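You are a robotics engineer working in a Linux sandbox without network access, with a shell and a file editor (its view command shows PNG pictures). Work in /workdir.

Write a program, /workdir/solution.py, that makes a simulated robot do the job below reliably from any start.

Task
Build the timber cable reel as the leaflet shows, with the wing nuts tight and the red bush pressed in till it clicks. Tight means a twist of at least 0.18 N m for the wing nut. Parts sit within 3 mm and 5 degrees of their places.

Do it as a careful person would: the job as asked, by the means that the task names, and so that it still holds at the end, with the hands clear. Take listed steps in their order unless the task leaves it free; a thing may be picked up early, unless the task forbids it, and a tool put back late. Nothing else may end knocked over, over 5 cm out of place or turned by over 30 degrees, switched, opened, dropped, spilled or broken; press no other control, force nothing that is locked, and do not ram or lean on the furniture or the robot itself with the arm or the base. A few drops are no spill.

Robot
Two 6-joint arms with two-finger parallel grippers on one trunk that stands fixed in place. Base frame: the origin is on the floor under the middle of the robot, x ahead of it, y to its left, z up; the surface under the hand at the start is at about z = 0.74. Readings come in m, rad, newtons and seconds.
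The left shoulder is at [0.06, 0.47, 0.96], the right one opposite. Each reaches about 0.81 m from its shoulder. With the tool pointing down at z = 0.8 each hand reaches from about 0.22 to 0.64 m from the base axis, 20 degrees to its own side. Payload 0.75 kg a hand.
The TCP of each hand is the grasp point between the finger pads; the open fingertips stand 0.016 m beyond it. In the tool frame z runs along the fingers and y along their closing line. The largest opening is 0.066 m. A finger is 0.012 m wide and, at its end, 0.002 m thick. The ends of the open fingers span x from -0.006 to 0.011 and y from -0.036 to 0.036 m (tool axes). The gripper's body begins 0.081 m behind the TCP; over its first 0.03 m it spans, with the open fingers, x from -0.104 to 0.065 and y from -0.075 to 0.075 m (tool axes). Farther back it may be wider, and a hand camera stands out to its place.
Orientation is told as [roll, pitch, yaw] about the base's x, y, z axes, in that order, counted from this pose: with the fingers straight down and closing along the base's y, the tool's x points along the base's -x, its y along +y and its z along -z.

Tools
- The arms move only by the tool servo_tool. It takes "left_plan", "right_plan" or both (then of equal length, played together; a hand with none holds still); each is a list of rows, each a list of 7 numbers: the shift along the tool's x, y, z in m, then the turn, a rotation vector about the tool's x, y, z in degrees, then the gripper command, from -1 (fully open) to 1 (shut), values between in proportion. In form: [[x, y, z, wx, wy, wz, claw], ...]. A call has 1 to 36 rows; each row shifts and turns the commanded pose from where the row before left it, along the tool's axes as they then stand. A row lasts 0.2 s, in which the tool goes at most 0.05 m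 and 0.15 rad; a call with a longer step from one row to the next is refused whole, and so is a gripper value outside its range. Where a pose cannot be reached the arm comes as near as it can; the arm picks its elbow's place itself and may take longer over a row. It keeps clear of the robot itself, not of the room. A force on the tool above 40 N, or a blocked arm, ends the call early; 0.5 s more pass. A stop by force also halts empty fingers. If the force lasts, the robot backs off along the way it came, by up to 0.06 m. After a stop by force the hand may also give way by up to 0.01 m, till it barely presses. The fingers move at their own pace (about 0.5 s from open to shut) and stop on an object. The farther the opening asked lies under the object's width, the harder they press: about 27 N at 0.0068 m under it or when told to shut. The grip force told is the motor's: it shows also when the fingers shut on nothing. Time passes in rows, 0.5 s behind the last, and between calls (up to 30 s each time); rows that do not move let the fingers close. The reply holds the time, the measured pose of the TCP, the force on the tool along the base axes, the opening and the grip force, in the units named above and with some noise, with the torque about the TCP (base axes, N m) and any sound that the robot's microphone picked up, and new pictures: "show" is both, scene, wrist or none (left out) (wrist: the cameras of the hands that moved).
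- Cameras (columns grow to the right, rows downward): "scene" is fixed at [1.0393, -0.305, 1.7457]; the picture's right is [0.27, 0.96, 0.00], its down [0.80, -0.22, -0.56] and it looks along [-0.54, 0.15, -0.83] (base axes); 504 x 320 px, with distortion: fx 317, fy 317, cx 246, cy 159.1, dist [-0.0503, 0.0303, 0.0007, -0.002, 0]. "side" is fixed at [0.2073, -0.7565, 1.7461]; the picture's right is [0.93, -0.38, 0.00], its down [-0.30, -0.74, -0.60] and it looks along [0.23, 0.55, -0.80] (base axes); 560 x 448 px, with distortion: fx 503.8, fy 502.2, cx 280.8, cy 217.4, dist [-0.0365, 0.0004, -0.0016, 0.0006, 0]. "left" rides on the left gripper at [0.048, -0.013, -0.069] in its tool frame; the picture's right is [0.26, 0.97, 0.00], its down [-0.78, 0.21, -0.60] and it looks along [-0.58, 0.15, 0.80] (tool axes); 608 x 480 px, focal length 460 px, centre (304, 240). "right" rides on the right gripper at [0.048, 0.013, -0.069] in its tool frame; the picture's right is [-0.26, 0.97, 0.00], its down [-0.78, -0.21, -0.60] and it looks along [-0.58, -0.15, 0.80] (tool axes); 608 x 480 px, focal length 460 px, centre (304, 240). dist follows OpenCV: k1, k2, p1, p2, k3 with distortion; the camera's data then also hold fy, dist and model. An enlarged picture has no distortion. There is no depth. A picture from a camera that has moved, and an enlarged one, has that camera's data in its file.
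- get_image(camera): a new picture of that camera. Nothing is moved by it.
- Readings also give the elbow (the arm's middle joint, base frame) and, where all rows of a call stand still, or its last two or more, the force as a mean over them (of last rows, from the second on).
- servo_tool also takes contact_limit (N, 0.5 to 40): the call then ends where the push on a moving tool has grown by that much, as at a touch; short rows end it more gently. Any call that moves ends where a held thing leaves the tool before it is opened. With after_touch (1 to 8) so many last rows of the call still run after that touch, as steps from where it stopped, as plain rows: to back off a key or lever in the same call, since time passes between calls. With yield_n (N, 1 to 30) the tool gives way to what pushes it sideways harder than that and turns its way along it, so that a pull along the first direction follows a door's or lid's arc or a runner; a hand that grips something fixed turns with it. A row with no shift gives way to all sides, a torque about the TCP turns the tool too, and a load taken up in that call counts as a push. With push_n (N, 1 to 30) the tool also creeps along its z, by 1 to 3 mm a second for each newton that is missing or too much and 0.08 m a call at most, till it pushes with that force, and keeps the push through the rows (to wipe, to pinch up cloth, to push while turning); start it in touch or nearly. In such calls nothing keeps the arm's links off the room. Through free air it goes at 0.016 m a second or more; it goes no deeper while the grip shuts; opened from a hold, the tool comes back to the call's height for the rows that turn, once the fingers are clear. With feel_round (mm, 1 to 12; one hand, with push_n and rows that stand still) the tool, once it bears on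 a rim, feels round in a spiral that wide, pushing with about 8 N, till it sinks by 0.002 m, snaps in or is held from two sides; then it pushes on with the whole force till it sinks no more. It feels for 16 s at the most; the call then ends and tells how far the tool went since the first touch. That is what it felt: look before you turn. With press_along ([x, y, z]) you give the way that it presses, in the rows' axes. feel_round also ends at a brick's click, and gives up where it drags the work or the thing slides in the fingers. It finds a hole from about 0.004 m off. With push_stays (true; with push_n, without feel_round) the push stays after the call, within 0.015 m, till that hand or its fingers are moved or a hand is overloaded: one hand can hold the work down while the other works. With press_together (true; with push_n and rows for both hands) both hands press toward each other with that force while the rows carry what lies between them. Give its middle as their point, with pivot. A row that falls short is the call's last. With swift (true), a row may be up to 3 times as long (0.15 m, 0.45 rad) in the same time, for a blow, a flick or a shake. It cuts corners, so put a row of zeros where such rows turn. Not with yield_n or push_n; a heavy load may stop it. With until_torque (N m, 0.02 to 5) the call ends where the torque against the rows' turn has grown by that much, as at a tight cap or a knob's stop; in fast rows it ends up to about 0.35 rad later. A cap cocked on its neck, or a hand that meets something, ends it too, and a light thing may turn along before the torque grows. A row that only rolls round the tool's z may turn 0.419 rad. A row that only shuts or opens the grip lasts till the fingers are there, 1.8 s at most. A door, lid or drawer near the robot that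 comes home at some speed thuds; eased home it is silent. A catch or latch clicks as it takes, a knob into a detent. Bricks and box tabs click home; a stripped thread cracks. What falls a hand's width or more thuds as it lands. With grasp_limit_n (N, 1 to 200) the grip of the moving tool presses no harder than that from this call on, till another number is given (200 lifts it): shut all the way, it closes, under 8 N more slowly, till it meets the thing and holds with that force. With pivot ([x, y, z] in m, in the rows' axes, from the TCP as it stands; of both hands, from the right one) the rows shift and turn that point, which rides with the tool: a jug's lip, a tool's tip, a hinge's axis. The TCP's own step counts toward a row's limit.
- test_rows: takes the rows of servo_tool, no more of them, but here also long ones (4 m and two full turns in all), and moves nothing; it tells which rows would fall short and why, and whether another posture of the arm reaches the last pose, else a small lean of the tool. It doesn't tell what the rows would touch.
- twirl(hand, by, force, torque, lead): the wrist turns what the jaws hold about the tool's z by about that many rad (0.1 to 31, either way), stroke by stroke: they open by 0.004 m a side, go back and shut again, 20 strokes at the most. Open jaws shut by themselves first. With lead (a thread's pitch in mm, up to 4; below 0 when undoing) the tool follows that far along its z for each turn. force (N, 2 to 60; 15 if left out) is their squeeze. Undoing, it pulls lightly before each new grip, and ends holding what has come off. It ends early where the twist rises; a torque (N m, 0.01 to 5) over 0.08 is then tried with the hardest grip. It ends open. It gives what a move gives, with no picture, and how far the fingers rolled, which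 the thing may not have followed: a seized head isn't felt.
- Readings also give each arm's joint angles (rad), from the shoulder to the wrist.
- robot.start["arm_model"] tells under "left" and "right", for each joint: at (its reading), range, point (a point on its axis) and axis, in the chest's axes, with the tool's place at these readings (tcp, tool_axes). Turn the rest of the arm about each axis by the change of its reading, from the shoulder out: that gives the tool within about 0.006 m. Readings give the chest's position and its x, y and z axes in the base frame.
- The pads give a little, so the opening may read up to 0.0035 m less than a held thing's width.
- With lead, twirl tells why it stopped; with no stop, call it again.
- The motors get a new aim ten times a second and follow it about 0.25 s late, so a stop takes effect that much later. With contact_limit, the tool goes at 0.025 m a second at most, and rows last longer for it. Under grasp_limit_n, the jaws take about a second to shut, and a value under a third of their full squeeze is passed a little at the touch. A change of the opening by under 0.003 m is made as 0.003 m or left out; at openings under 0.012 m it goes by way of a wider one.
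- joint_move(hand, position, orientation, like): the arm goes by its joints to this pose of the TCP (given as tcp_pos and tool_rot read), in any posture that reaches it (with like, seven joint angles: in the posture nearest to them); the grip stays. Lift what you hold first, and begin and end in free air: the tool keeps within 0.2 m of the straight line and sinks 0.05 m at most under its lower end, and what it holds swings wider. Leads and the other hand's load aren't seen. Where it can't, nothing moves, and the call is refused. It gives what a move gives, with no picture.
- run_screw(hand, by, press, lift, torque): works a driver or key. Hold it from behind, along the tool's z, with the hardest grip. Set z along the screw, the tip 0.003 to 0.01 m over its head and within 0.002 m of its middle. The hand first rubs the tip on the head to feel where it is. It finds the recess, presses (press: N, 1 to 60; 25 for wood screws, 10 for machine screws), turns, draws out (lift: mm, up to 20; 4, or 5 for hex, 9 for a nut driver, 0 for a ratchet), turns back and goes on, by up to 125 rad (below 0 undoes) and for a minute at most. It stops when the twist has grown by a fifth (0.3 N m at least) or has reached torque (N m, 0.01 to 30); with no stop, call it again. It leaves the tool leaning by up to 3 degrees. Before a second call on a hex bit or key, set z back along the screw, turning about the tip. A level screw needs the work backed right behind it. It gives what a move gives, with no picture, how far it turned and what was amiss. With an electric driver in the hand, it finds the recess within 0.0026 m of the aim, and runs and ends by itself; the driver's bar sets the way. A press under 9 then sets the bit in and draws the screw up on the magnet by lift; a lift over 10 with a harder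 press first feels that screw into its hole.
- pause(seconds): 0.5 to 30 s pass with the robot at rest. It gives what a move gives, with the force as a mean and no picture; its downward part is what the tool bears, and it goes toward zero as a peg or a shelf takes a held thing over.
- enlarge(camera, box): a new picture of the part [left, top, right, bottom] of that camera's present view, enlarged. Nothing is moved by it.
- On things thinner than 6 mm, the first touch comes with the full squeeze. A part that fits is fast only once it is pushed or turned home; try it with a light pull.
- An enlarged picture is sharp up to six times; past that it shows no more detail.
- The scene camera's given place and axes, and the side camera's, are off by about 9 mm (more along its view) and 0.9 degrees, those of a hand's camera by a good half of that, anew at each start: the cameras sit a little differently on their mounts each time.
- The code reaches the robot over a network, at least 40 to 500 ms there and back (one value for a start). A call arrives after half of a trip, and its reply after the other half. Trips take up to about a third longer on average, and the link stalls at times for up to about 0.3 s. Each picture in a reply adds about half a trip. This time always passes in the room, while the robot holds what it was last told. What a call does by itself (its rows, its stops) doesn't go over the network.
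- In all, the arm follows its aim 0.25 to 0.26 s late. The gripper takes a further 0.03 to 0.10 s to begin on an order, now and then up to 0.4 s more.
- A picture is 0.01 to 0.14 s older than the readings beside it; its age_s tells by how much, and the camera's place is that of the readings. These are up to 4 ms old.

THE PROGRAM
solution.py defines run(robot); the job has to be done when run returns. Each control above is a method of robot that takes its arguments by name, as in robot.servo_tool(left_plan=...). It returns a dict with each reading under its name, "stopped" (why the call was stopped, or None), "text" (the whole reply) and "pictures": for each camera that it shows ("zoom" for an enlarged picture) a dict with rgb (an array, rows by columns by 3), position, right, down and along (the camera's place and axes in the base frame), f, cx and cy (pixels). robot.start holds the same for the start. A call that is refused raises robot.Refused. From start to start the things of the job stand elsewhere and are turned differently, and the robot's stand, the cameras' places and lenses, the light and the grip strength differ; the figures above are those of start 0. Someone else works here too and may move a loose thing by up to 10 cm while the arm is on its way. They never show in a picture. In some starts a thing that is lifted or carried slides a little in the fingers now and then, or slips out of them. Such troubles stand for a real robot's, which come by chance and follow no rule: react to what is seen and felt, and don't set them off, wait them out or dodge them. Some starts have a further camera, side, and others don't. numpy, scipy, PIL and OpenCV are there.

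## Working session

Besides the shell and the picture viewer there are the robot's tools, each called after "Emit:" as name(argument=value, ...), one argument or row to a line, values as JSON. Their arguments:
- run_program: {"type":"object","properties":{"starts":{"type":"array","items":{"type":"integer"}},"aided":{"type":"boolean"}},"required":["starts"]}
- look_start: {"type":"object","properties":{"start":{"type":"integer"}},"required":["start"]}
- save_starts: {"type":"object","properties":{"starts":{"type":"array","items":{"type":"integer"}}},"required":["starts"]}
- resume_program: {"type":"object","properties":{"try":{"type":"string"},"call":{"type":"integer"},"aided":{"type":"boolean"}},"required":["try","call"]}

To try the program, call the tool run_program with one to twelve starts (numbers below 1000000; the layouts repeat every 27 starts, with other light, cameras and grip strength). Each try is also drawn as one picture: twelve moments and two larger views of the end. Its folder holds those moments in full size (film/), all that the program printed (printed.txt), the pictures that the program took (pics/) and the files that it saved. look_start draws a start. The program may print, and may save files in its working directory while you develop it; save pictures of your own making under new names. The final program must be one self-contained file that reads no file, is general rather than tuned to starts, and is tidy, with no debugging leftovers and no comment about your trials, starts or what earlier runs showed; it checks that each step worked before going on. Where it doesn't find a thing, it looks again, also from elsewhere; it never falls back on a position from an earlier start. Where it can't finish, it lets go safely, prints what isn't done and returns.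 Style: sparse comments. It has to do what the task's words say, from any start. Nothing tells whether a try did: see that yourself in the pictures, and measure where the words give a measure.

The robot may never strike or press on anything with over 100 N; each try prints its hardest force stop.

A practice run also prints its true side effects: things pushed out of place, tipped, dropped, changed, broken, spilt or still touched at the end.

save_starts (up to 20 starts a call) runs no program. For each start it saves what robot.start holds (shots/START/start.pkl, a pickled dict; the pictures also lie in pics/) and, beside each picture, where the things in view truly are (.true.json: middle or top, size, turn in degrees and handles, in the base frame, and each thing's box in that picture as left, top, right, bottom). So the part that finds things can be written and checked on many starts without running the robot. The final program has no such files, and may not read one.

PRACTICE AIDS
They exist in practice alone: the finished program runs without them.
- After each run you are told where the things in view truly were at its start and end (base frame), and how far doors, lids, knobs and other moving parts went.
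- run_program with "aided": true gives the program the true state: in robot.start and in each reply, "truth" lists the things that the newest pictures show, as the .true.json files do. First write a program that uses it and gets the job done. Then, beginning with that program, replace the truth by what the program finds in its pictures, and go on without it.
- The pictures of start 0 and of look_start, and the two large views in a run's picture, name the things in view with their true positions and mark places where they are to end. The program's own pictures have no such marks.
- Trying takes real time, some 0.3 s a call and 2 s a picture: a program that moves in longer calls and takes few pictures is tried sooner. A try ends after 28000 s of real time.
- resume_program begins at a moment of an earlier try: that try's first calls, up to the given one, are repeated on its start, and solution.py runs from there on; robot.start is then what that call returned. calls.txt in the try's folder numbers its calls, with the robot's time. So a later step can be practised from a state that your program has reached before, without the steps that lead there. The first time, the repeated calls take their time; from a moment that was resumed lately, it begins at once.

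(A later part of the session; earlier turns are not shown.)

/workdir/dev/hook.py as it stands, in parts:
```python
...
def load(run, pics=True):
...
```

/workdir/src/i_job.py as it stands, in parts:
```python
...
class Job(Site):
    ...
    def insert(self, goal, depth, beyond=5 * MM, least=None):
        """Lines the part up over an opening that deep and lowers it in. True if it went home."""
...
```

View /workdir/v/a.png

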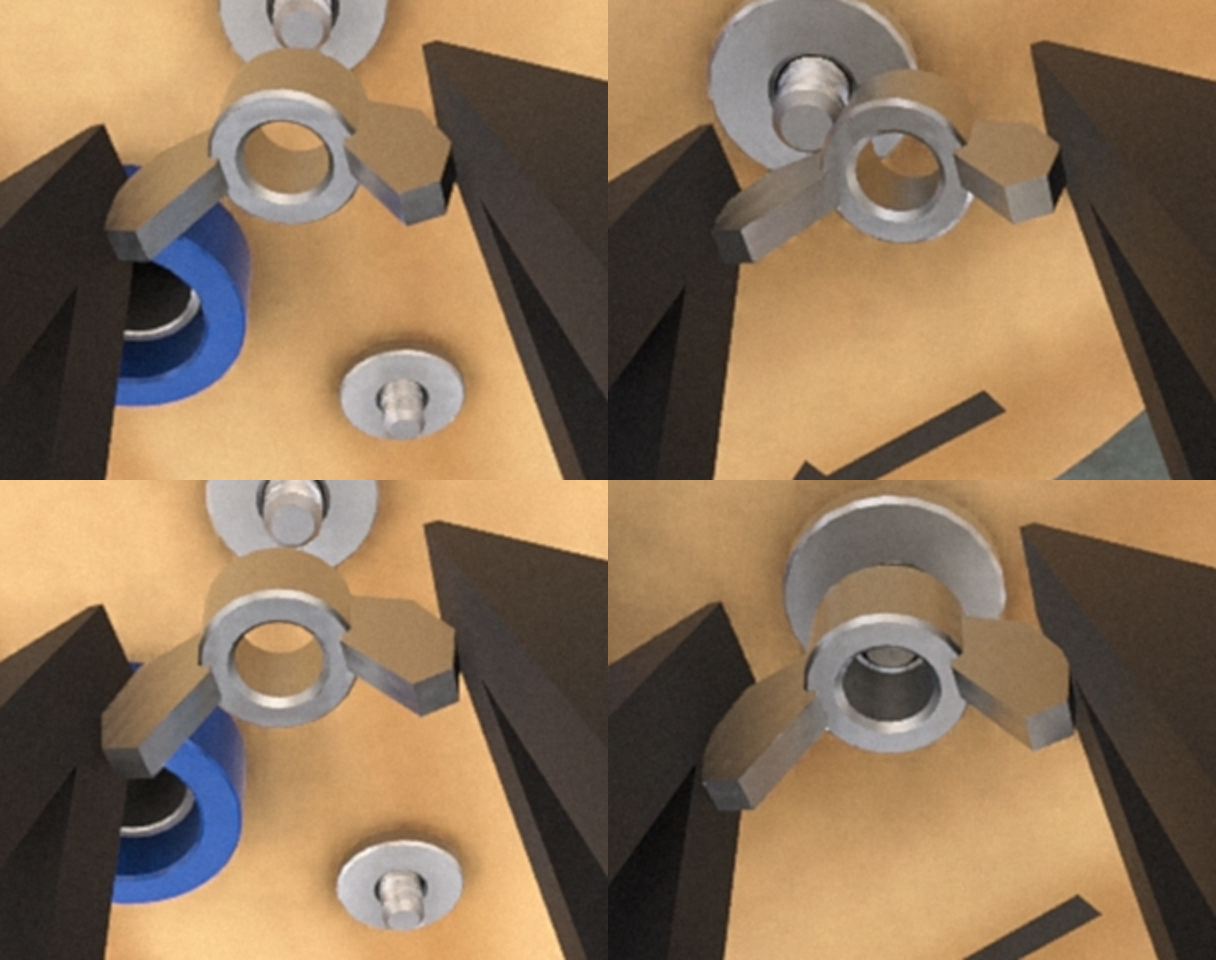

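```bash
cd /workdir && python3 - <<'E'
import cv2,numpy as np,glob
c=lambda f: cv2.resize(cv2.imread(f)[165:400,270:630],None,fx=2,fy=2,interpolation=cv2.INTER_CUBIC)
cv2.imwrite('v/a.png',np.hstack([c('runs/018_start0/snaps/0577_held.jpg'),c('runs/017_start0/snaps/0578_held.jpg')]))
E
python3 - <<'E'
import sys; sys.path.insert(0,'/workdir/dev')
from hook import load
for run in ('016_start0','017_start0','018_start0'):
  L=load(run)
  for n,name,k,r in L[:20]:
    if 'truth' in r and r['pictures']: print(run,n,r['right_tcp_pos'],[(t['centre'],t['tilt'],t['yaw']) for t in r['truth'] if t['name'] in('wing nut',) and t['centre'][2]>.85])
E
cat src/c_vision.py
```

```text
016_start0 569 [0.3603, -0.0892, 0.9148] [([0.36, -0.087, 0.865], 0, -28.0)]
016_start0 581 [0.4438, -0.2095, 0.9178] [([0.445, -0.211, 0.904], 1, 98.0)]
016_start0 585 [0.444, -0.2145, 0.8904] [([0.445, -0.216, 0.875], 0, 96.0)]
016_start0 586 [0.4442, -0.2144, 0.8899] [([0.445, -0.216, 0.875], 0, 19.0)]
017_start0 569 [0.3605, -0.0902, 0.9132] [([0.36, -0.087, 0.865], 0, -28.0)]
017_start0 578 [0.4452, -0.2128, 0.9133] [([0.446, -0.214, 0.903], 0, 92.0)]
017_start0 582 [0.443, -0.2141, 0.8797] [([0.444, -0.216, 0.874], 0, 154.0)]
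018_start0 569 [0.3594, -0.0901, 0.9159] [([0.36, -0.087, 0.865], 0, -28.0)]
018_start0 577 [0.4441, -0.2124, 0.9157] [([0.446, -0.214, 0.902], 7, 92.0)]
018_start0 582 [0.4475, -0.2217, 0.8865] [([0.448, -0.224, 0.874], 13, 158.0)]


# ---------------------------------------------------------------- seeing

class Shape:
    """A part as edge samples, round sides and convex solids, in its own frame."""

    def __init__(self, step):
        self.step, self.points, self.along = step, np.zeros((0, 3)), np.zeros((0, 3))
        self.facing, self.rounds, self.solids, self.hulls = np.zeros((0, 3)), [], [], []

    def add(self, points, along, facing=None):
        """With facing (outward, upward), the samples show only from that side."""
        self.points, self.along = np.vstack([self.points, points]), np.vstack([self.along, along])
        self.facing = np.vstack([self.facing, facing[0] * np.cross(along, Z) + facing[1] * Z if facing else 0 * along])
        return self

    def line(self, a, b, step=None, facing=None):
        a, b = np.array(a, float), np.array(b, float)
        n = int(norm(b - a) / (step or self.step)) + 1
        return self.add(a + (b - a) * ((np.arange(n) + 0.5) / n)[:, None], np.tile(unit(b - a), (n, 1)), facing)

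    def loop(self, corners, step=None, facing=None):
        for a, b in zip(corners, np.roll(corners, -1, 0)):
            self.line(a, b, step, facing)
        return self

    def ring(self, r, z, centre=(0, 0, 0), step=None, facing=None):
        points = polygon(r, z, max(10, int(2 * np.pi * r / (step or self.step))))
        return self.add(points + centre, unit(np.cross(Z, points)), facing)

    def solid(self, corners):
        planes = np.unique(np.round(ConvexHull(corners).equations, 7), axis=0)
        middle = np.mean(corners, axis=0)
        self.solids.append((planes, middle, np.linalg.norm(corners - middle, axis=1).max()))
        return self.bulk(corners)

    def bulk(self, corners):
        """A convex piece that is in the hand's way but hides no edges."""
        self.hulls.append(np.asarray(corners))
        return self

    def drum(self, r, low, high, centre=(0, 0, 0), sides=True):
        if sides:
            self.rounds.append((r, low, high, np.array(centre, float)))
        return self.solid(cylinder(r, low, high) + centre)

    def edges(self, eye):
        """The samples that the part itself does not hide from eye."""
        front = ((eye - self.points) * self.facing).sum(1) >= 0
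        points, along = [self.points[front]], [self.along[front]]
        for r, low, high, centre in self.rounds:
            span = norm((eye - centre)[:2])
            if span > 1.2 * r:
                n = int((high - low) / self.step) + 2
                heights = np.outer(low + (high - low) * (np.arange(n) + 0.5) / n, Z)
                for side in (-1, 1):
                    points.append(centre + r * heading(bearing(eye - centre) + side * np.arccos(r / span)) + heights)
                    along.append(np.tile(Z, (n, 1)))
        points, along = np.vstack(points), np.vstack(along)
        seen = ~self.hides(eye, points, -0.15 * MM)
        return points[seen], along[seen]

    def hides(self, eye, points, margin):
        hidden, rays = np.zeros(len(points), bool), points - eye
        directions = unit(rays)
        for planes, middle, radius in self.solids:
            near = np.flatnonzero((directions @ (middle - eye)) ** 2 > norm(middle - eye) ** 2 - (radius + 0.003) ** 2)
            if len(near):
                slope = rays[near] @ planes[:, :3].T + 1e-12
                t = (margin - planes[:, 3] - planes[:, :3] @ eye) / slope
                enter, leave = np.where(slope < 0, t, 0).max(1), np.where(slope > 0, t, 1).min(1)
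                hidden[near] |= enter < np.minimum(leave, 1)
        return hidden


def polygon(r, z, n, phase=0.0):
    a = phase + np.arange(n) * 2 * np.pi / n
    return np.stack([r * np.cos(a), r * np.sin(a), np.full(n, z)], 1)


def cylinder(r, low, high):
    return np.vstack([polygon(r, z, 24 if r < 0.05 else 48) for z in (low, high)])


def box(xs, ys, zs):
    return np.array([(x, y, z) for x in xs for y in ys for z in zs]) * MM


def sample(image, uv):
    flat_uv = np.asarray(uv, np.float32).reshape(-1, 2)
    n = len(flat_uv)
    grid = np.vstack([flat_uv, np.zeros((1024 - n % 1024, 2), np.float32)]).reshape(-1, 1024, 2)
    values = cv2.remap(image, grid, None, cv2.INTER_LINEAR, borderMode=cv2.BORDER_REPLICATE)
    return values.reshape((-1,) + image.shape[2:])[:n].reshape(np.shape(uv)[:-1] + image.shape[2:])


def blur(image, sigma):
    return cv2.GaussianBlur(image.astype(np.float32), (0, 0), sigma)


class View:
    """A picture with the pose of its camera."""

    def __init__(self, picture, arm=None):
        self.rgb, self.f, self.arm, self.wide = picture['rgb'], picture['f'], arm, False
        self.centre = np.array([picture['cx'], picture['cy']]) - 0.5
        self.size = np.array(self.rgb.shape[1::-1])
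        self.open = np.zeros(self.rgb.shape[:2], np.float32)
        self.open[3:-3, 3:-3] = 1
        self.grains, self.hues, self.inside = {}, {}, self.open.copy()
        if arm is None:
            self.camera = camera_pose(picture)
            K = np.array([[self.f, 0, self.centre[0]], [0, self.f, self.centre[1]], [0, 0, 1]])
            lens = K.copy()
            lens[1, 1] = picture.get('fy', self.f)
            self.rgb = cv2.undistort(self.rgb, lens, np.array(picture.get('dist', np.zeros(5))), None, K)
        else:
            self.q, self.load, self.width = arm.q, arm.load, arm.width
            self.refresh()
        self.soft = blur(np.sqrt(self.rgb.astype(np.float32)), 0.7)

    def refresh(self):
        """Places the camera by the arm's newest calibration, and masks the fingers."""
        self.tool = self.arm.true(self.q, self.load)
        self.camera = self.tool @ self.arm.mount()
        mask = np.zeros(self.rgb.shape[:2], np.uint8)
        for corners in fingers(FINGER_SHADE, self.width):
            cv2.fillConvexPoly(mask, cv2.convexHull(self.project(put(self.tool, corners)).astype(np.int32)), 1)
        self.open = self.inside * (1 - cv2.dilate(mask, np.ones((self.arm.doubt,) * 2, np.uint8)))

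    @property
    def eye(self):
        return at(self.camera)

    def project(self, points):
        p = (points - self.eye) @ self.camera[:3, :3]
        return p[..., :2] / np.maximum(p[..., 2:], 0.004) * self.f + self.centre

    def ray(self, uv):
        d = (np.asarray(uv, float) - self.centre) / self.f
        return np.concatenate([d, np.ones(d.shape[:-1] + (1,))], -1) @ self.camera[:3, :3].T

    def on_level(self, uv, z):
        d = self.ray(uv)
        return self.eye + d * ((z - self.eye[2]) / np.minimum(d[..., 2:], -1e-3))

    def shows(self, points, others=()):
        points = np.asarray(points, float)
        seen = sample(self.open, np.clip(self.project(points), -5, 2000)) > 0.5
        for shape, T in others:
            seen &= ~shape.hides(put(inv(T), self.eye), put(inv(T), points.reshape(-1, 3)), 0.7 * MM).reshape(seen.shape)
        return seen

    def edges(self, shape, T, others=()):
        """The part's edge samples that this picture should show."""
        points, along = shape.edges(put(inv(T), self.eye))
        seen = self.shows(put(T, points), others)
        return points[seen], along[seen]

    def across(self, points, along):
        uv = self.project(points)
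        t = unit(self.project(points + along * 1e-4) - uv)
        return uv, np.stack([t[..., 1], -t[..., 0]], -1)

    def search(self, uv, normals, reach):
        """Offset and strength of the best edge along each normal."""
        step = 0.5 if reach < 8 else 1.0
        offsets = np.arange(-reach - 2 * step, reach + 2.01 * step, step)
        spots = uv[:, None] + offsets[:, None] * normals[:, None]
        side = 1.2 * np.stack([-normals[:, 1], normals[:, 0]], 1)[:, None]
        profile = sample(self.soft, np.stack([spots - side, spots, spots + side])).mean(0)
        g = np.linalg.norm(profile[:, 2:] - profile[:, :-2], axis=2) / (2 * step)
        offsets = offsets[2:-2]
        peaks = (g[:, 1:-1] >= g[:, 2:]) & (g[:, 1:-1] > g[:, :-2])
        score = peaks * np.minimum(g[:, 1:-1], 1.2) * np.exp(-0.5 * (offsets / (0.8 * reach)) ** 2)
        best, rows = score.argmax(1), np.arange(len(uv))
        a, b, c = g[rows, best], g[rows, best + 1], g[rows, best + 2]
        fine = np.clip(0.5 * (a - c) / np.minimum(a - 2 * b + c, -1e-6), -1, 1)
        return offsets[best] + fine * step, b * (score.max(1) > 0)

    def grain(self, sigma):
        """Edge directions with their angle doubled, strong and faint edges weighing nearly alike."""
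        if sigma not in self.grains:
            soft = blur(self.soft, 0.7)
            gx, gy = (cv2.Sobel(soft, cv2.CV_32F, *d, scale=0.125) for d in ((1, 0), (0, 1)))
            field = np.stack([(gx * gx - gy * gy).sum(2), 2 * (gx * gy).sum(2)], -1)
            field *= (self.open / (np.linalg.norm(field, axis=2) + 0.025))[..., None]
            self.grains[sigma] = blur(field, sigma) * max(1.0, sigma / 1.5) ** 0.5
        return self.grains[sigma]

    def scan(self, shape, T, shifts, sigma, others=(), most=150):
        """Summed agreement of the part's edges with the picture at each shift, and their number."""
        points, along = shape.edges(put(inv(T), self.eye))
        points, along = put(T, points), along @ T[:3, :3].T
        keep = np.ones(len(points), bool)
        for other, U in others:
            keep &= ~other.hides(put(inv(U), self.eye), put(inv(U), points), 0.0)
        stride = keep.sum() // most + 1
        points, along = points[keep][::stride], along[keep][::stride]
        if not len(points):
            return np.zeros(len(shifts)), np.zeros(len(shifts))
        n = self.across(points, along)[1]
        wanted = np.stack([n[:, 0] ** 2 - n[:, 1] ** 2, 2 * n[:, 0] * n[:, 1]], 1)
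        uv = np.clip(self.project(points + shifts[:, None]), -5, 2000)
        seen = sample(self.open, uv)
        return ((sample(self.grain(sigma), uv) * wanted).sum(2) * seen).sum(1), seen.sum(1) + 0.15 * len(points)

    def hue(self, name):
        """Where the picture has the colour of wood, or is red or blue."""
        if not self.hues:
            r, g, b = np.moveaxis(blur(self.rgb, 1.0), 2, 0)
            total = r + g + b + 30
            self.hues = {'wood': ((r - b) / total > np.where(r > 215, 0.085, 0.12)) & (g > 0.56 * r) & (g > 1.15 * b),
                         'red': ((r - g) / total > 0.24) & (g - b < 0.25 * (r - g)),
                         'blue': ((b - r) / total > 0.17) & ((b - g) / total > 0.11)}
        return self.hues[name] * self.open


class Fit:
    """A part's pose found from its edges: T, how many samples were in view and the share that agree."""

    def __init__(self, views, shape, T, spread, reaches=(6, 3, 2), others=(), axes=None, prior=None, pivot=(0, 0, 0),
                 blunt=1):
        prior = T if prior is None else prior
        about = np.block([[np.eye(3), -skew(prior[:3, :3] @ pivot)], [np.zeros((3, 3)), np.eye(3)]])
        weigh = np.diag(1 / np.array(spread)) @ np.kron(np.eye(2), np.eye(3) if axes is None else axes.T)
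        middle, weighed = pose(pivot), weigh @ about
        self.seen, self.share = 0, 0.0
        for reach in reaches:
            pairs = []
            for view in views:
                points, along = view.edges(shape, T, others)
                if len(points):
                    uv, normals = view.across(put(T, points), along @ T[:3, :3].T)
                    offset, strength = view.search(uv, normals, reach)
                    trust = strength ** 4 / (strength ** 4 + 0.2 ** 4)
                    pairs.append((view, points, uv + offset[:, None] * normals, normals, trust))
            if not pairs:
                break
            trust = np.concatenate([pair[4] for pair in pairs])
            for scale in (reach / 2, reach / 4, max(reach / 6, 0.45)):
                J, miss = (np.concatenate(part) for part in zip(*[self.linearise(T, *pair[:4]) for pair in pairs]))
                weights = trust / (1 + (miss / scale) ** 2) ** 2 / max(scale, 0.7 * blunt) ** 2
                pull = J.T @ (weights * miss) + weighed.T @ weigh @ gap(prior @ middle, T @ middle)
                T = nudge(T, np.linalg.solve(J.T @ (J * weights[:, None]) + weighed.T @ weighed, pull))
            self.seen = len(miss)
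            self.share = float(np.mean(trust * (np.abs(miss) < 1.0)))
        self.T = T

    @staticmethod
    def linearise(T, view, points, found, normals):
        points = put(T, points)
        p = (points - view.eye) @ view.camera[:3, :3]
        xy = p[:, :2] / p[:, 2:]
        g = np.c_[normals, -(normals * xy).sum(1)] * (view.f / p[:, 2:]) @ view.camera[:3, :3].T
        return np.c_[g, np.cross(points - at(T), g)], ((found - xy * view.f - view.centre) * normals).sum(1)


def ranged(T, prior, point, eye, spread, axes=np.eye(3)):
    """T slid along the line of sight toward the prior, since size tells the range only roughly."""
    sight, off = unit(put(T, point) - eye), put(T, point) - put(prior, point)
    a, b = sight @ axes / spread, off @ axes / spread
    return moved(T, sight * np.clip(-(a @ b) / (a @ a + (2.2 * MM) ** -2), -4 * MM, 4 * MM))


def square(reach, step):
    side = np.arange(-round(reach / step), round(reach / step) + 1) * step
    return np.stack(np.broadcast_arrays(side[:, None], side, 0.0), -1).reshape(-1, 3)


def best_pose(views, shape, poses, shifts, sigma, others=()):
    """The score and pose, of all poses under all shifts, whose edges agree best with the pictures."""
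    best = -1.0, poses[0]
    for T in poses:
        total, count = np.sum([view.scan(shape, T, shifts, sigma, others) for view in views], axis=0)
        score = total / np.maximum(count, 1)
        if score.max() > best[0]:
            best = float(score.max()), moved(T, shifts[score.argmax()])
    return best
```

View /workdir/v/a.png

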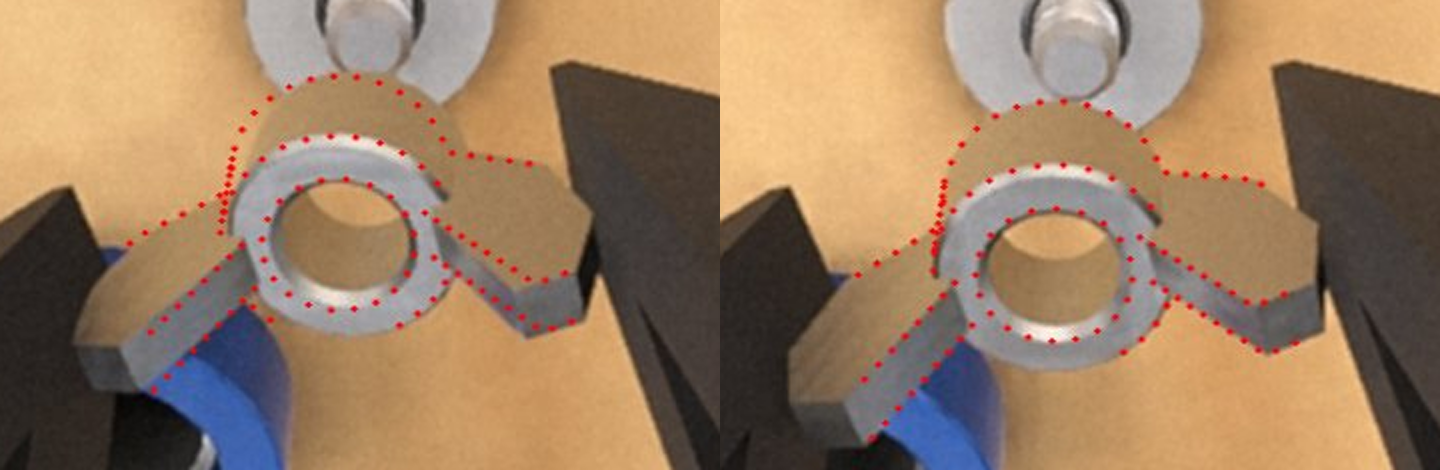

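```bash
cd /workdir && cat src/f_site.py src/h_survey.py
```

```text
# ---------------------------------------------------------------- finding parts

WORK_LOW, WORK_HIGH = np.array([0.14, -0.84]), np.array([0.9, 0.76])


class Part:
    """A loose part and where it was seen."""

    def __init__(self, kind, T, rest, score=1.0):
        self.kind, self.T, self.rest, self.score = kind, T, rest, score
        self.failed, self.hops = [], 0

    @property
    def middle(self):
        return put(self.T, self.kind.middle)

    def variants(self):
        """Its pose, turned and rolled as far as an outline seen from above leaves open."""
        middle = pose(self.kind.middle)
        rolls = [self.T @ flat(0, 0, 0, roll) @ middle for roll in self.rest.rolls]
        return [nudge(T, np.r_[np.zeros(5), yaw]) @ inv(middle) for T in rolls for yaw in self.rest.play]

    def seated(self, seen, support):
        """The resting pose on that support which is nearest to a seen pose."""
        R = seen[:3, :3] @ self.rest.T[:3, :3].T
        T = flat(0, 0, support, np.arctan2(R[1, 0] - R[0, 1], R[0, 0] + R[1, 1])) @ self.rest.T
        return moved(T, (put(seen, self.kind.middle) - put(T, self.kind.middle)) * (1, 1, 0))


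def from_above(view, image, low, cell, size, z):
    """The image laid on the level z, with rows along x and columns along y."""
    R, t = view.camera[:3, :3].T, np.r_[low, z] - view.eye
    K = np.array([[view.f, 0, view.centre[0]], [0, view.f, view.centre[1]], [0, 0, 1]])
    H = K @ R @ np.stack([Y * cell, X * cell, t], 1)
    rows, columns = np.ogrid[:size[0], :size[1]]
    ahead = H[2, 0] * columns + H[2, 1] * rows + H[2, 2] > 0.02
    laid = cv2.warpPerspective(image, H, (int(size[1]), int(size[0])), flags=cv2.INTER_LINEAR | cv2.WARP_INVERSE_MAP)
    return laid * (ahead[..., None] if laid.ndim == 3 else ahead)


def outline_matches(view, kind, rest, support, window=None, count=6):
    """Poses at which a top of this outline is brighter than what lies round it."""
    cell, z = np.clip(rest.extent / 16, 1 * MM, 3 * MM), support + rest.level
    reach = 1.25 * (view.eye[2] - z)
    border = view.on_level(np.array([(0, 0), (1, 0), (0, 1), (1, 1)]) * view.size, z)[:, :2]
    low = np.max([WORK_LOW, view.eye[:2] - reach, border.min(0) - kind.radius] + ([window[0]] if window else []), 0)
    high = np.min([WORK_HIGH, view.eye[:2] + reach, border.max(0) + kind.radius] + ([window[1]] if window else []), 0)
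    size = ((high - low) / cell).astype(int)
    if size.min() < 20:
        return []
    bright = np.log(view.rgb.max(2).astype(np.float32) + 12)
    laid = blur(from_above(view, blur(bright, max(0.5, 0.4 * cell * view.f / reach)), low, cell, size, z), 0.7)
    slope = np.stack([cv2.Sobel(laid, cv2.CV_32F, *d, scale=0.125) for d in ((0, 1), (1, 0))], -1)
    shown = cv2.erode(from_above(view, view.open, low, cell, size, z).astype(np.float32), np.ones((3, 3)))
    slope = blur(slope * (shown / (np.linalg.norm(slope, axis=2) + 0.03))[..., None], 0.9)
    half = int(rest.extent / cell) + 2
    scores = []
    for yaw in rest.yaws:
        R = rot(Z * yaw)
        kernel = np.zeros((2 * half + 1, 2 * half + 1, 2), np.float32)
        spots = np.round((rest.outline.points @ R.T)[:, :2] / cell).astype(int) + half
        np.add.at(kernel, tuple(spots.T), (np.cross(Z, rest.outline.along) @ R.T)[:, :2] / len(spots))
        scores.append(sum(cv2.filter2D(slope[..., k], -1, kernel[..., k], borderType=cv2.BORDER_CONSTANT) for k in (0, 1)))
    best = np.max(scores, axis=0)
    peaks = np.argwhere((best > 0.33) & (best == cv2.dilate(best, np.ones((half + 1,) * 2))))
    peaks = sorted(map(tuple, peaks), key=lambda peak: -best[peak])[:count]
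    return [(flat(*(low + np.array(peak) * cell), support, rest.yaws[np.argmax([s[peak] for s in scores])]) @ rest.T,
             float(best[peak])) for peak in peaks]


def wooden_discs(view):
    """Middles of the flanges without a blue hub, for a camera whose pose is only roughly known."""
    cell = 8 * MM
    size = ((WORK_HIGH - WORK_LOW) / cell).astype(int)
    wood, blue, shown = (from_above(view, blur(mask, 1.5), WORK_LOW, cell, size, BENCH + PLY).astype(np.float32)
                         for mask in (view.hue('wood'), view.hue('blue'), view.open))
    radii = np.hypot(*np.ogrid[-20:21, -20:21]) * cell

    def share(mask, zone):
        kernel = (zone / zone.sum()).astype(np.float32)
        return cv2.filter2D(mask, -1, kernel) / np.maximum(cv2.filter2D(shown, -1, kernel), 0.6)

    score = share(wood, radii < 0.112) - share(wood, (radii > 0.13) & (radii < 0.16)) - 10 * share(blue, radii < 0.06)
    peaks = np.argwhere((score > 0.55) & (score == cv2.dilate(score, np.ones((25, 25)))))
    return [(score[tuple(peak)], flat(*(WORK_LOW + peak * cell), BENCH)) for peak in peaks]


def has_colour(view, kind, rest, T):
    """Whether the top of the part, at that pose, has the colour that it should."""
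    top = rest.outline.points + np.cross(Z, rest.outline.along) * min(rest.extent / 9, 3 * MM) + Z * rest.level
    points = put(T @ inv(rest.T), top)
    uv = view.project(points[view.shows(points)])
    if len(uv) < 0.5 * len(points):
        return False
    if kind is UPPER:
        hub = view.project(put(T, polygon(16.5 * MM, 31 * MM, 20)))
        return sample(view.hue('blue'), hub).mean() > 0.3
    wood, red, blue = (sample(view.hue(name), uv).mean() for name in ('wood', 'red', 'blue'))
    return {'wood': wood > 0.6, 'red': red > 0.6, 'steel': wood + red + blue < 0.5}[kind.colour]


def find_parts(views, kind, rests, supports, window=None, others=()):
    """The parts of that kind in the pictures, the surest first."""
    found = []
    for view, rest, support in itertools.product(views, rests, supports):
        for T, match in outline_matches(view, kind, rest, support, window, kind.count + 2):
            if has_colour(view, kind, rest, T):
                T = best_pose([view], kind.shape, Part(kind, T, rest).variants(), square(2 * MM, 1 * MM), 2, others)[1]
                fit = Fit([view], kind.shape, T, [4 * MM, 4 * MM, 3 * MM, 0.015, 0.015, 0.1], (5, 3, 2), others)
                part = Part(kind, fit.T, rest, match * fit.share)
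                part.T = part.seated(fit.T, support)
                found += [part] * (part.score > 0.3 and fit.seen > 20)
    parts, apart = [], min(kind.radius, 16 * MM) * 1.1
    for part in sorted(found, key=lambda part: -part.score):
        twin = next((other for other in parts if norm((other.middle - part.middle)[:2]) < apart), None)
        if twin is None:
            parts.append(part)
        elif twin.rest is part.rest and norm(twin.middle - part.middle) < 6 * MM:
            twin.score += 0.15 * part.score
    return sorted(parts, key=lambda part: -part.score)


# ---------------------------------------------------------------- the bench and what stands on it

CELL = 2 * MM
GRID = np.round((WORK_HIGH - WORK_LOW) / CELL).astype(int)
CELLS = np.stack(np.meshgrid(*(WORK_LOW[k] + np.arange(GRID[k]) * CELL for k in (0, 1)), indexing='ij'), -1)
RACK = Shape(1).bulk(box((-93, 93), (-111, 111), (0, 6))).bulk(box((-79, 79), (-96, 96), (0, 20)))
BOARD = Shape(1).bulk(box((-24, 81), (-111, 111), (0, 8)))
for across in (-0.09, -0.03, 0.03, 0.09):
    BOARD.bulk(cylinder(7 * MM, 0, 15.5 * MM) + Y * across).bulk(cylinder(3 * MM, 0, 14.5 * MM) + (0.06, across, 0))


def cell_of(points):
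    index = np.round((np.asarray(points)[..., :2] - WORK_LOW) / CELL).astype(int)
    return tuple(np.moveaxis(np.clip(index, 0, GRID - 1), -1, 0))


def grown(image, radius):
    n = 2 * int(round(radius / CELL)) + 1
    return cv2.dilate(image, cv2.getStructuringElement(cv2.MORPH_ELLIPSE, (n, n)))


def depth_in(mask):
    return cv2.distanceTransform(mask.astype(np.uint8), cv2.DIST_L2, 5) * CELL


def largest(mask):
    count, labels, stats, _ = cv2.connectedComponentsWithStats(mask.astype(np.uint8))
    return labels == 1 + np.argmax(stats[1:, 4]) if count > 1 else mask


def distance_to(point):
    return np.linalg.norm(CELLS - point[:2], axis=2)


def paint(things):
    """The height over the bench of (shape, pose) pairs."""
    heights = np.zeros(GRID, np.float32)
    hulls = [put(T, hull) for shape, T in things for hull in shape.hulls]
    for hull in sorted(hulls, key=lambda hull: hull[:, 2].max()):
        outline = np.round((hull[:, 1::-1] - WORK_LOW[::-1]) / CELL * 16).astype(np.int32)
        cv2.fillConvexPoly(heights, cv2.convexHull(outline), float(hull[:, 2].max() - BENCH), shift=4)
    return heights


class Bench:
    """Where the bench top was seen, and how high the leaflet stands."""

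    def __init__(self):
        self.plain, self.white, self.shown = (np.zeros(GRID) for _ in range(3))
        self.tints = {}

    def laid(self, view):
        colours = from_above(view, blur(view.rgb, 1.5), WORK_LOW, CELL, GRID, BENCH)
        near = distance_to(view.eye) < 1.3 * (view.eye[2] - BENCH)
        r, g, b = np.moveaxis(np.log(blur(colours, 1.0) + 4), 2, 0)
        return np.stack([g - r, g - b], -1), g, near & (from_above(view, view.open, WORK_LOW, CELL, GRID, BENCH) > 0.99)

    def learn_tint(self, views, flange):
        """The bench's colour for one camera, from round the lower flange."""
        ring = np.abs(distance_to(at(flange)) - 0.145) < 0.012
        samples = np.vstack([tint[ring & shown] for tint, _, shown in map(self.laid, views)])
        counts = [(np.abs(samples - tint).max(1) < 0.03).sum() for tint in samples[::50]]
        self.tints[views[0].arm] = samples[::50][np.argmax(counts)]

    def add(self, view):
        tint, light, shown = self.laid(view)
        off = np.abs(tint - self.tints[view.arm]).max(2)
        if (shown & (off < 0.05)).sum() > 1500:
            light = light - np.median(light[shown & (off < 0.05)])
            self.plain += shown & (off < 0.06) & (light > -0.55) & (light < 0.35)
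            self.white += shown & (off < 0.3) & (light > 0.3)
            self.shown += shown

    def top(self, footprints):
        """The cells that are bench, given those on which known things stand."""
        known = (self.plain > 0) | (grown(footprints.astype(np.uint8), 10 * MM) > 0)
        return largest(depth_in(depth_in(~known) < 6 * MM) > 10 * MM)

    def leaflet(self, top):
        flanked = (np.cumsum(top, axis=1) > 0) & (np.cumsum(top[:, ::-1], axis=1) > 0)[:, ::-1]
        paper = largest(depth_in((self.white > 0.3 * self.shown) & ~top & flanked) > 8 * MM)
        behind = np.cumsum(grown(paper.astype(np.uint8), 12 * MM), axis=0) > 0
        return np.minimum(np.cumsum(behind & ~top, axis=0) * CELL * 3.5, 0.34).astype(np.float32) * ~top


class Room:
    """The room that a hand has above a map of heights."""

    def __init__(self, heights):
        self.layers = {margin: grown(heights, margin * MM) + BENCH for margin in (2, 6, 10, 20)}

    def over(self, points, margin):
        return float((points[:, 2] - self.layers[margin][cell_of(points)]).min())

    def cost(self, T, opening):
        """How tight it is for the hand at T; infinite where it would touch."""
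        tips, body = hand_at(T, opening)
        if self.over(tips, 2) < -0.4 * MM or self.over(body, 6) < 3 * MM:
            return np.inf
        return (0.8 * (self.over(tips, 6) < -0.4 * MM) + 0.2 * (self.over(tips, 10) < -0.4 * MM)
                + 0.6 * (self.over(body, 10) < 8 * MM) + 0.2 * (self.over(body, 20) < 14 * MM))


def hand_at(T, opening):
    return (put(T, np.vstack(fingers(FINGER_SKIN, opening))),
            put(T, np.vstack([PALM_SKIN] + fingers(KNUCKLE_SKIN, opening))))


# ---------------------------------------------------------------- getting ready

LOOKOUTS = [(0.36, 0.08), (0.56, 0.08), (0.56, 0.33), (0.36, 0.33), (0.36, 0.58), (0.54, 0.58)]
AS_LAID_OUT = {TUBE: (0, 0), STAVE: (0, 6), UPPER: (0, 0), WASHER: (0, 16), NUT: (1, 3), BUSH: (0, 0)}
WITHIN_REACH = 0.478


class Site(Workplace):
    """Finds the parts and brings the lower flange within the right arm's reach."""

    def lookouts(self, arm):
        return [np.array([x, -y * arm.mirror, BENCH]) for x, y in LOOKOUTS]

    def reel_guesses(self):
        for arm in self.arms:
            self.park(arm)
        cameras = [name for name in ('scene', 'side') if name in self.robot.start['pictures']]
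        views = [View(self.robot.get_image(camera=name)['pictures'][name]) for name in cameras]
        yield from sorted((disc for view in views for disc in wooden_discs(view)), key=lambda disc: -disc[0])
        for arm in self.arms:
            for target in self.lookouts(arm):
                view = self.view_of(arm, target, 0.45)
                yield from wooden_discs(view) if view else []

    def first_sight(self):
        for _, guess in self.reel_guesses():
            view = self.view_of(self.right, at(guess), 0.38)
            fit = view and rough_lower(view, guess, 0.08)
            log('first sight', at(guess), fit and fit.share)
            if fit and fit.share > 0.62 and fit.seen > 150:
                return view, fit.T
        raise Trouble('the lower flange was not found')

    def calibrate(self):
        calibration = Calibration(self.arms, None)
        calibration.add(*self.first_sight())
        for arm in self.arms:
            views = [view for view in calibration.sightings if view.arm is arm]
            for seed, count in enumerate((8, 4, 0)):
                if not count:
                    raise Trouble('the sightings of the lower flange do not agree')
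                for q in calibration.stations(arm, count, seed):
                    self.go(arm, arm.true(q), rest=1, show='wrist')
                    views.append(arm.look())
                    fit = rough_lower(views[-1], calibration.flange, 0.06)
                    log('  station', round(fit.share, 2), fit.seen, gap(fit.T, calibration.flange) * 1e3)
                    if fit.share > 0.65 and fit.seen > 150:
                        calibration.add(views[-1], fit.T)
                        calibration.solve([arm])
                calibration.add_fingers(views)
                calibration.solve([arm])
                arm.doubt = 13
                calibration.revise(views)
                calibration.solve([arm])
                misses = calibration.misses([arm])
                log('calibrated', arm.side, len(misses), np.linalg.norm(misses, axis=-1), arm.error * 1e3, at(calibration.flange) * 1e3)
                if sum(norm(miss) < 6 for miss in misses) >= max(7, 0.75 * len(misses)):
                    break
            for view in views:
                view.refresh()
            self.bench.learn_tint(views, calibration.flange)
            for view in views:
                self.bench.add(view)
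            self.views += views + self.overview(arm)
        self.reel = calibration.flange

    def overview(self, arm, turn=0.0, distance=0.42):
        views = [view for view in (self.view_of(arm, target, distance, turn) for target in self.lookouts(arm)) if view]
        for view in views:
            view.wide = True
            self.bench.add(view)
        return views

    def placed(self, kind):
        return [part for part in self.loose if part.kind is kind]

    def missing(self, kind):
        return kind.count - len(self.placed(kind)) - sum(other is kind for other, _ in self.built)

    def enter(self, parts):
        """Takes up those of the found parts that are not yet known."""
        for part in parts:
            known = [other.middle for other in self.placed(part.kind)]
            known += [put(self.reel @ seat, kind.middle) for kind, seat in self.built if kind is part.kind]
            new = all(norm((part.middle - middle)[:2]) > min(part.kind.radius, 0.02) for middle in known)
            log('  found', part.kind.name, round(part.score, 2), part.middle * 1e3, part.kind.rests.index(part.rest), new)
            if new and part.score > 0.36 and self.missing(part.kind) > 0:
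                self.loose.append(part)

    def survey(self):
        for attempt in range(3):
            try:
                self.views = []
                self.calibrate()
                break
            except Trouble:
                if attempt == 2:
                    raise
                self.bench = Bench()
        views = [view for view in self.views if view.wide]
        for attempt in range(3):
            for kind, (rest, support) in AS_LAID_OUT.items():
                if self.missing(kind):
                    self.enter(find_parts(views, kind, [kind.rests[rest]], [BENCH + support * MM]))
            if attempt == 2 or not any(self.missing(kind) for kind in KINDS):
                break
            views = [view for view in self.views if not view.wide]
            if attempt:
                views = self.overview(self.left, 0.9, 0.36) + self.overview(self.right, -0.9, 0.36)
        self.views = []
        self.map_ground()

    def map_ground(self):
        """Places the stave rack and the washer board by what stands on them, and the leaflet."""
        staves, washers = (np.array([part.middle for part in self.placed(kind)]) for kind in (STAVE, WASHER))
        if len(staves) < 5 or len(washers) < 2:
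            raise Trouble('the staves and washers were not found')
        yaw = np.angle(np.sum([np.exp(2j * yaw_of(part.T)) for part in self.placed(STAVE)]) * -1) / 2
        spread = staves @ rot(Z * yaw)
        rack = flat(*(rot(Z * yaw) @ (spread.min(0) + spread.max(0)) / 2)[:2], BENCH, yaw)
        offset = np.median(put(inv(rack), washers)[:, 0])
        holders = paint([(RACK, rack), (BOARD, rack @ flat(offset, 0, 0, np.pi * (offset > 0)))])
        self.top = self.bench.top(np.maximum(holders, paint([(LOWER, self.reel)] + self.things())) > 0)
        self.ground = np.maximum(holders, self.bench.leaflet(self.top))
        for part in self.placed(NUT):
            under = np.median(holders[cell_of(put(part.T, NUT.skin))])
            part.T = part.seated(part.T, BENCH + min(under, 8 * MM))
        log('rack', at(rack) * 1e3, yaw / DEG, offset)

    def sweep(self, target):
        """The cells that the lower flange passes on its way to the target."""
        start, way = at(self.reel)[:2], (target - at(self.reel))[:2]
        share = np.clip((CELLS - start) @ way / (way @ way + 1e-9), 0, 1)
        return np.linalg.norm(CELLS - start - share[..., None] * way, axis=2) < RIM_RADIUS + 0.02

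    def building_site(self):
        """The best place for the lower flange: near the right arm, with room left to hand parts over."""
        here, small = at(self.reel), [part for part in self.loose if part.kind is not UPPER]
        fixed = np.maximum(self.ground, paint([(UPPER.shape, part.T) for part in self.placed(UPPER)])) > 0
        clear, inside = depth_in(~fixed), depth_in(self.top)
        free = depth_in(self.top & ~fixed & (paint(self.things()) == 0))
        handover = (12 * np.maximum(distance_to(self.right.base) - 0.5, 0) + 25 * np.maximum(0.06 - free, 0)
                    + 5 * np.maximum(distance_to(self.left.base) - 0.5, 0) + 9 * (free < 0.04))
        places, handover = CELLS[::3, ::3][handover[::3, ::3] < 4], handover[::3, ::3][handover[::3, ::3] < 4]
        choices = []
        for span, turn in itertools.product(np.arange(0.42, 0.475, 0.01), np.arange(-0.5, 0.5, 0.015)):
            target = self.right.base * (1, 1, 0) + span * heading(bearing(here - self.right.base) + turn) + Z * BENCH
            path = here + np.linspace(0, 1, 30)[:, None] * (target - here)
            room = clear[cell_of(path)]
            if inside[cell_of(target)] > 0.1 and room.min() > min(room[0] - 3 * MM, 0.128):
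                blockers = sum(np.linalg.norm(path - part.middle, axis=1).min() < 0.165 for part in small if part.kind is not STAVE)
                passing = np.min(handover[np.linalg.norm(places - target[:2], axis=1) > 0.175], initial=4)
                cost = (3 * norm(target - here) + 0.3 * blockers + passing + 15 * max(span - 0.455, 0)
                        + 30 * max(0.145 - room[-1], 0) + 30 * max(0.125 - inside[cell_of(target)], 0))
                choices.append((cost, target))
        if not choices:
            raise Trouble('there is no room for the reel within reach')
        log('site', *min(choices, key=lambda choice: choice[0]))
        return min(choices, key=lambda choice: choice[0])[1]

    def bring_near(self):
        """One step toward the building site: a part out of the way, or a pull on the flange."""
        target = self.building_site()
        swept = self.sweep(target)
        for part in self.loose:
            if part.kind not in (UPPER, STAVE) and swept[cell_of(put(part.T, part.kind.skin))].any():
                if self.ground[cell_of(part.middle)] == 0:
                    return self.shift(part, grown(swept.astype(np.uint8), 0.02) > 0, onward=False)
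        self.drag(target)

    def drag(self, target):
        arm, room, way = self.right, Room(self.heights()), target - at(self.reel)
        choices = []
        for rod, turn, pitch in itertools.product(RODS, (0, 0.8, -0.8), (0, 0.25, 0.5, 0.75)):
            R = downward(bearing(at(self.reel) - arm.base) + turn, pitch)
            T = pose(put(self.reel, rod + Z * (ROD_TOP - 0.022)) - R @ (PAD, 0, TIP - 6 * MM), R)
            cost = self.access(arm, room, T, 0.034) + self.access(arm, Room(self.ground), moved(T, way), 0.034)
            choices.append((cost - 2 * unit(self.reel[:3, :3] @ rod) @ unit(way), inv(self.reel) @ T))
        cost, hold = min(choices, key=lambda choice: choice[0])
        if cost == np.inf:
            raise Trouble('no rod of the lower flange is within reach')
        arm.opening = 0.034
        self.go(arm, self.reel @ hold @ BACK, rest=1, show='wrist')
        goal = self.sight_reel(arm.look()) @ hold
        if norm(target - at(self.reel) - way) < 0.01:
            arm.glide(goal, 0.015)
            arm.settle(goal, within=1.5 * MM, upright=4 * MM, tries=3)
            arm.opening = 0
            arm.send([np.zeros(6)] * 2)
            log('drag', way * 1e3, arm.width)
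            if 3 * MM < arm.width < 11 * MM:
                start = arm.tool
                arm.glide(moved(start, way), 0.008)
                self.reel = moved(self.reel, (at(arm.tool) - at(start)) * (1, 1, 0))
            arm.grip(0.034)
            arm.glide(arm.raised(arm.tool @ BACK, 0), 0.015)
            self.find_reel()

    def find_reel(self):
        """Looks for the reel near its last place, and takes it to have turned by the least that fits."""
        shape, seat = (DECK_SHAPE, UPPER_SEAT) if self.decked else (LOWER, np.eye(4))
        for arm, turn in itertools.product([arm for arm in self.arms if arm.part is None], (0, 0.9, -0.9)):
            view = self.view_of(arm, at(self.reel @ seat), 0.36, turn)
            if view:
                T = best_pose([in_wood(view)], OUTLINE, [self.reel @ seat], square(0.13, 5 * MM), 5)[1]
                T = Fit([view], RIM, T, [0.02, 0.02, 2 * MM, 0.01, 0.01, 0.001], (14, 8, 4, 2)).T
                turns = [flat(T[0, 3], T[1, 3], BENCH, yaw_of(self.reel) + a) for a in np.arange(-44, 45, 2) * DEG]
                scores = [best_pose([view], shape, [U @ seat], square(2 * MM, 2 * MM), 2.5, self.on_reel(U))[0] for U in turns]
                last, self.reel = self.reel, turns[int(np.argmax(scores))]
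                try:
                    return self.sight_reel(view)
                except Moved:
                    self.reel = last
        raise Moved()

    def on_reel(self, reel):
        return [(kind.shape, reel @ seat) for kind, seat in self.built if kind is not UPPER]

    def sight_reel(self, view, held=(), reach=6 * MM):
        """The reel's pose as this picture has it; it is also kept for later."""
        seen = self.see_reel(view, held, reach)
        if seen is None:
            raise Moved()
        self.reel = flat(seen[0, 3], seen[1, 3], BENCH, yaw_of(seen))
        return seen
```

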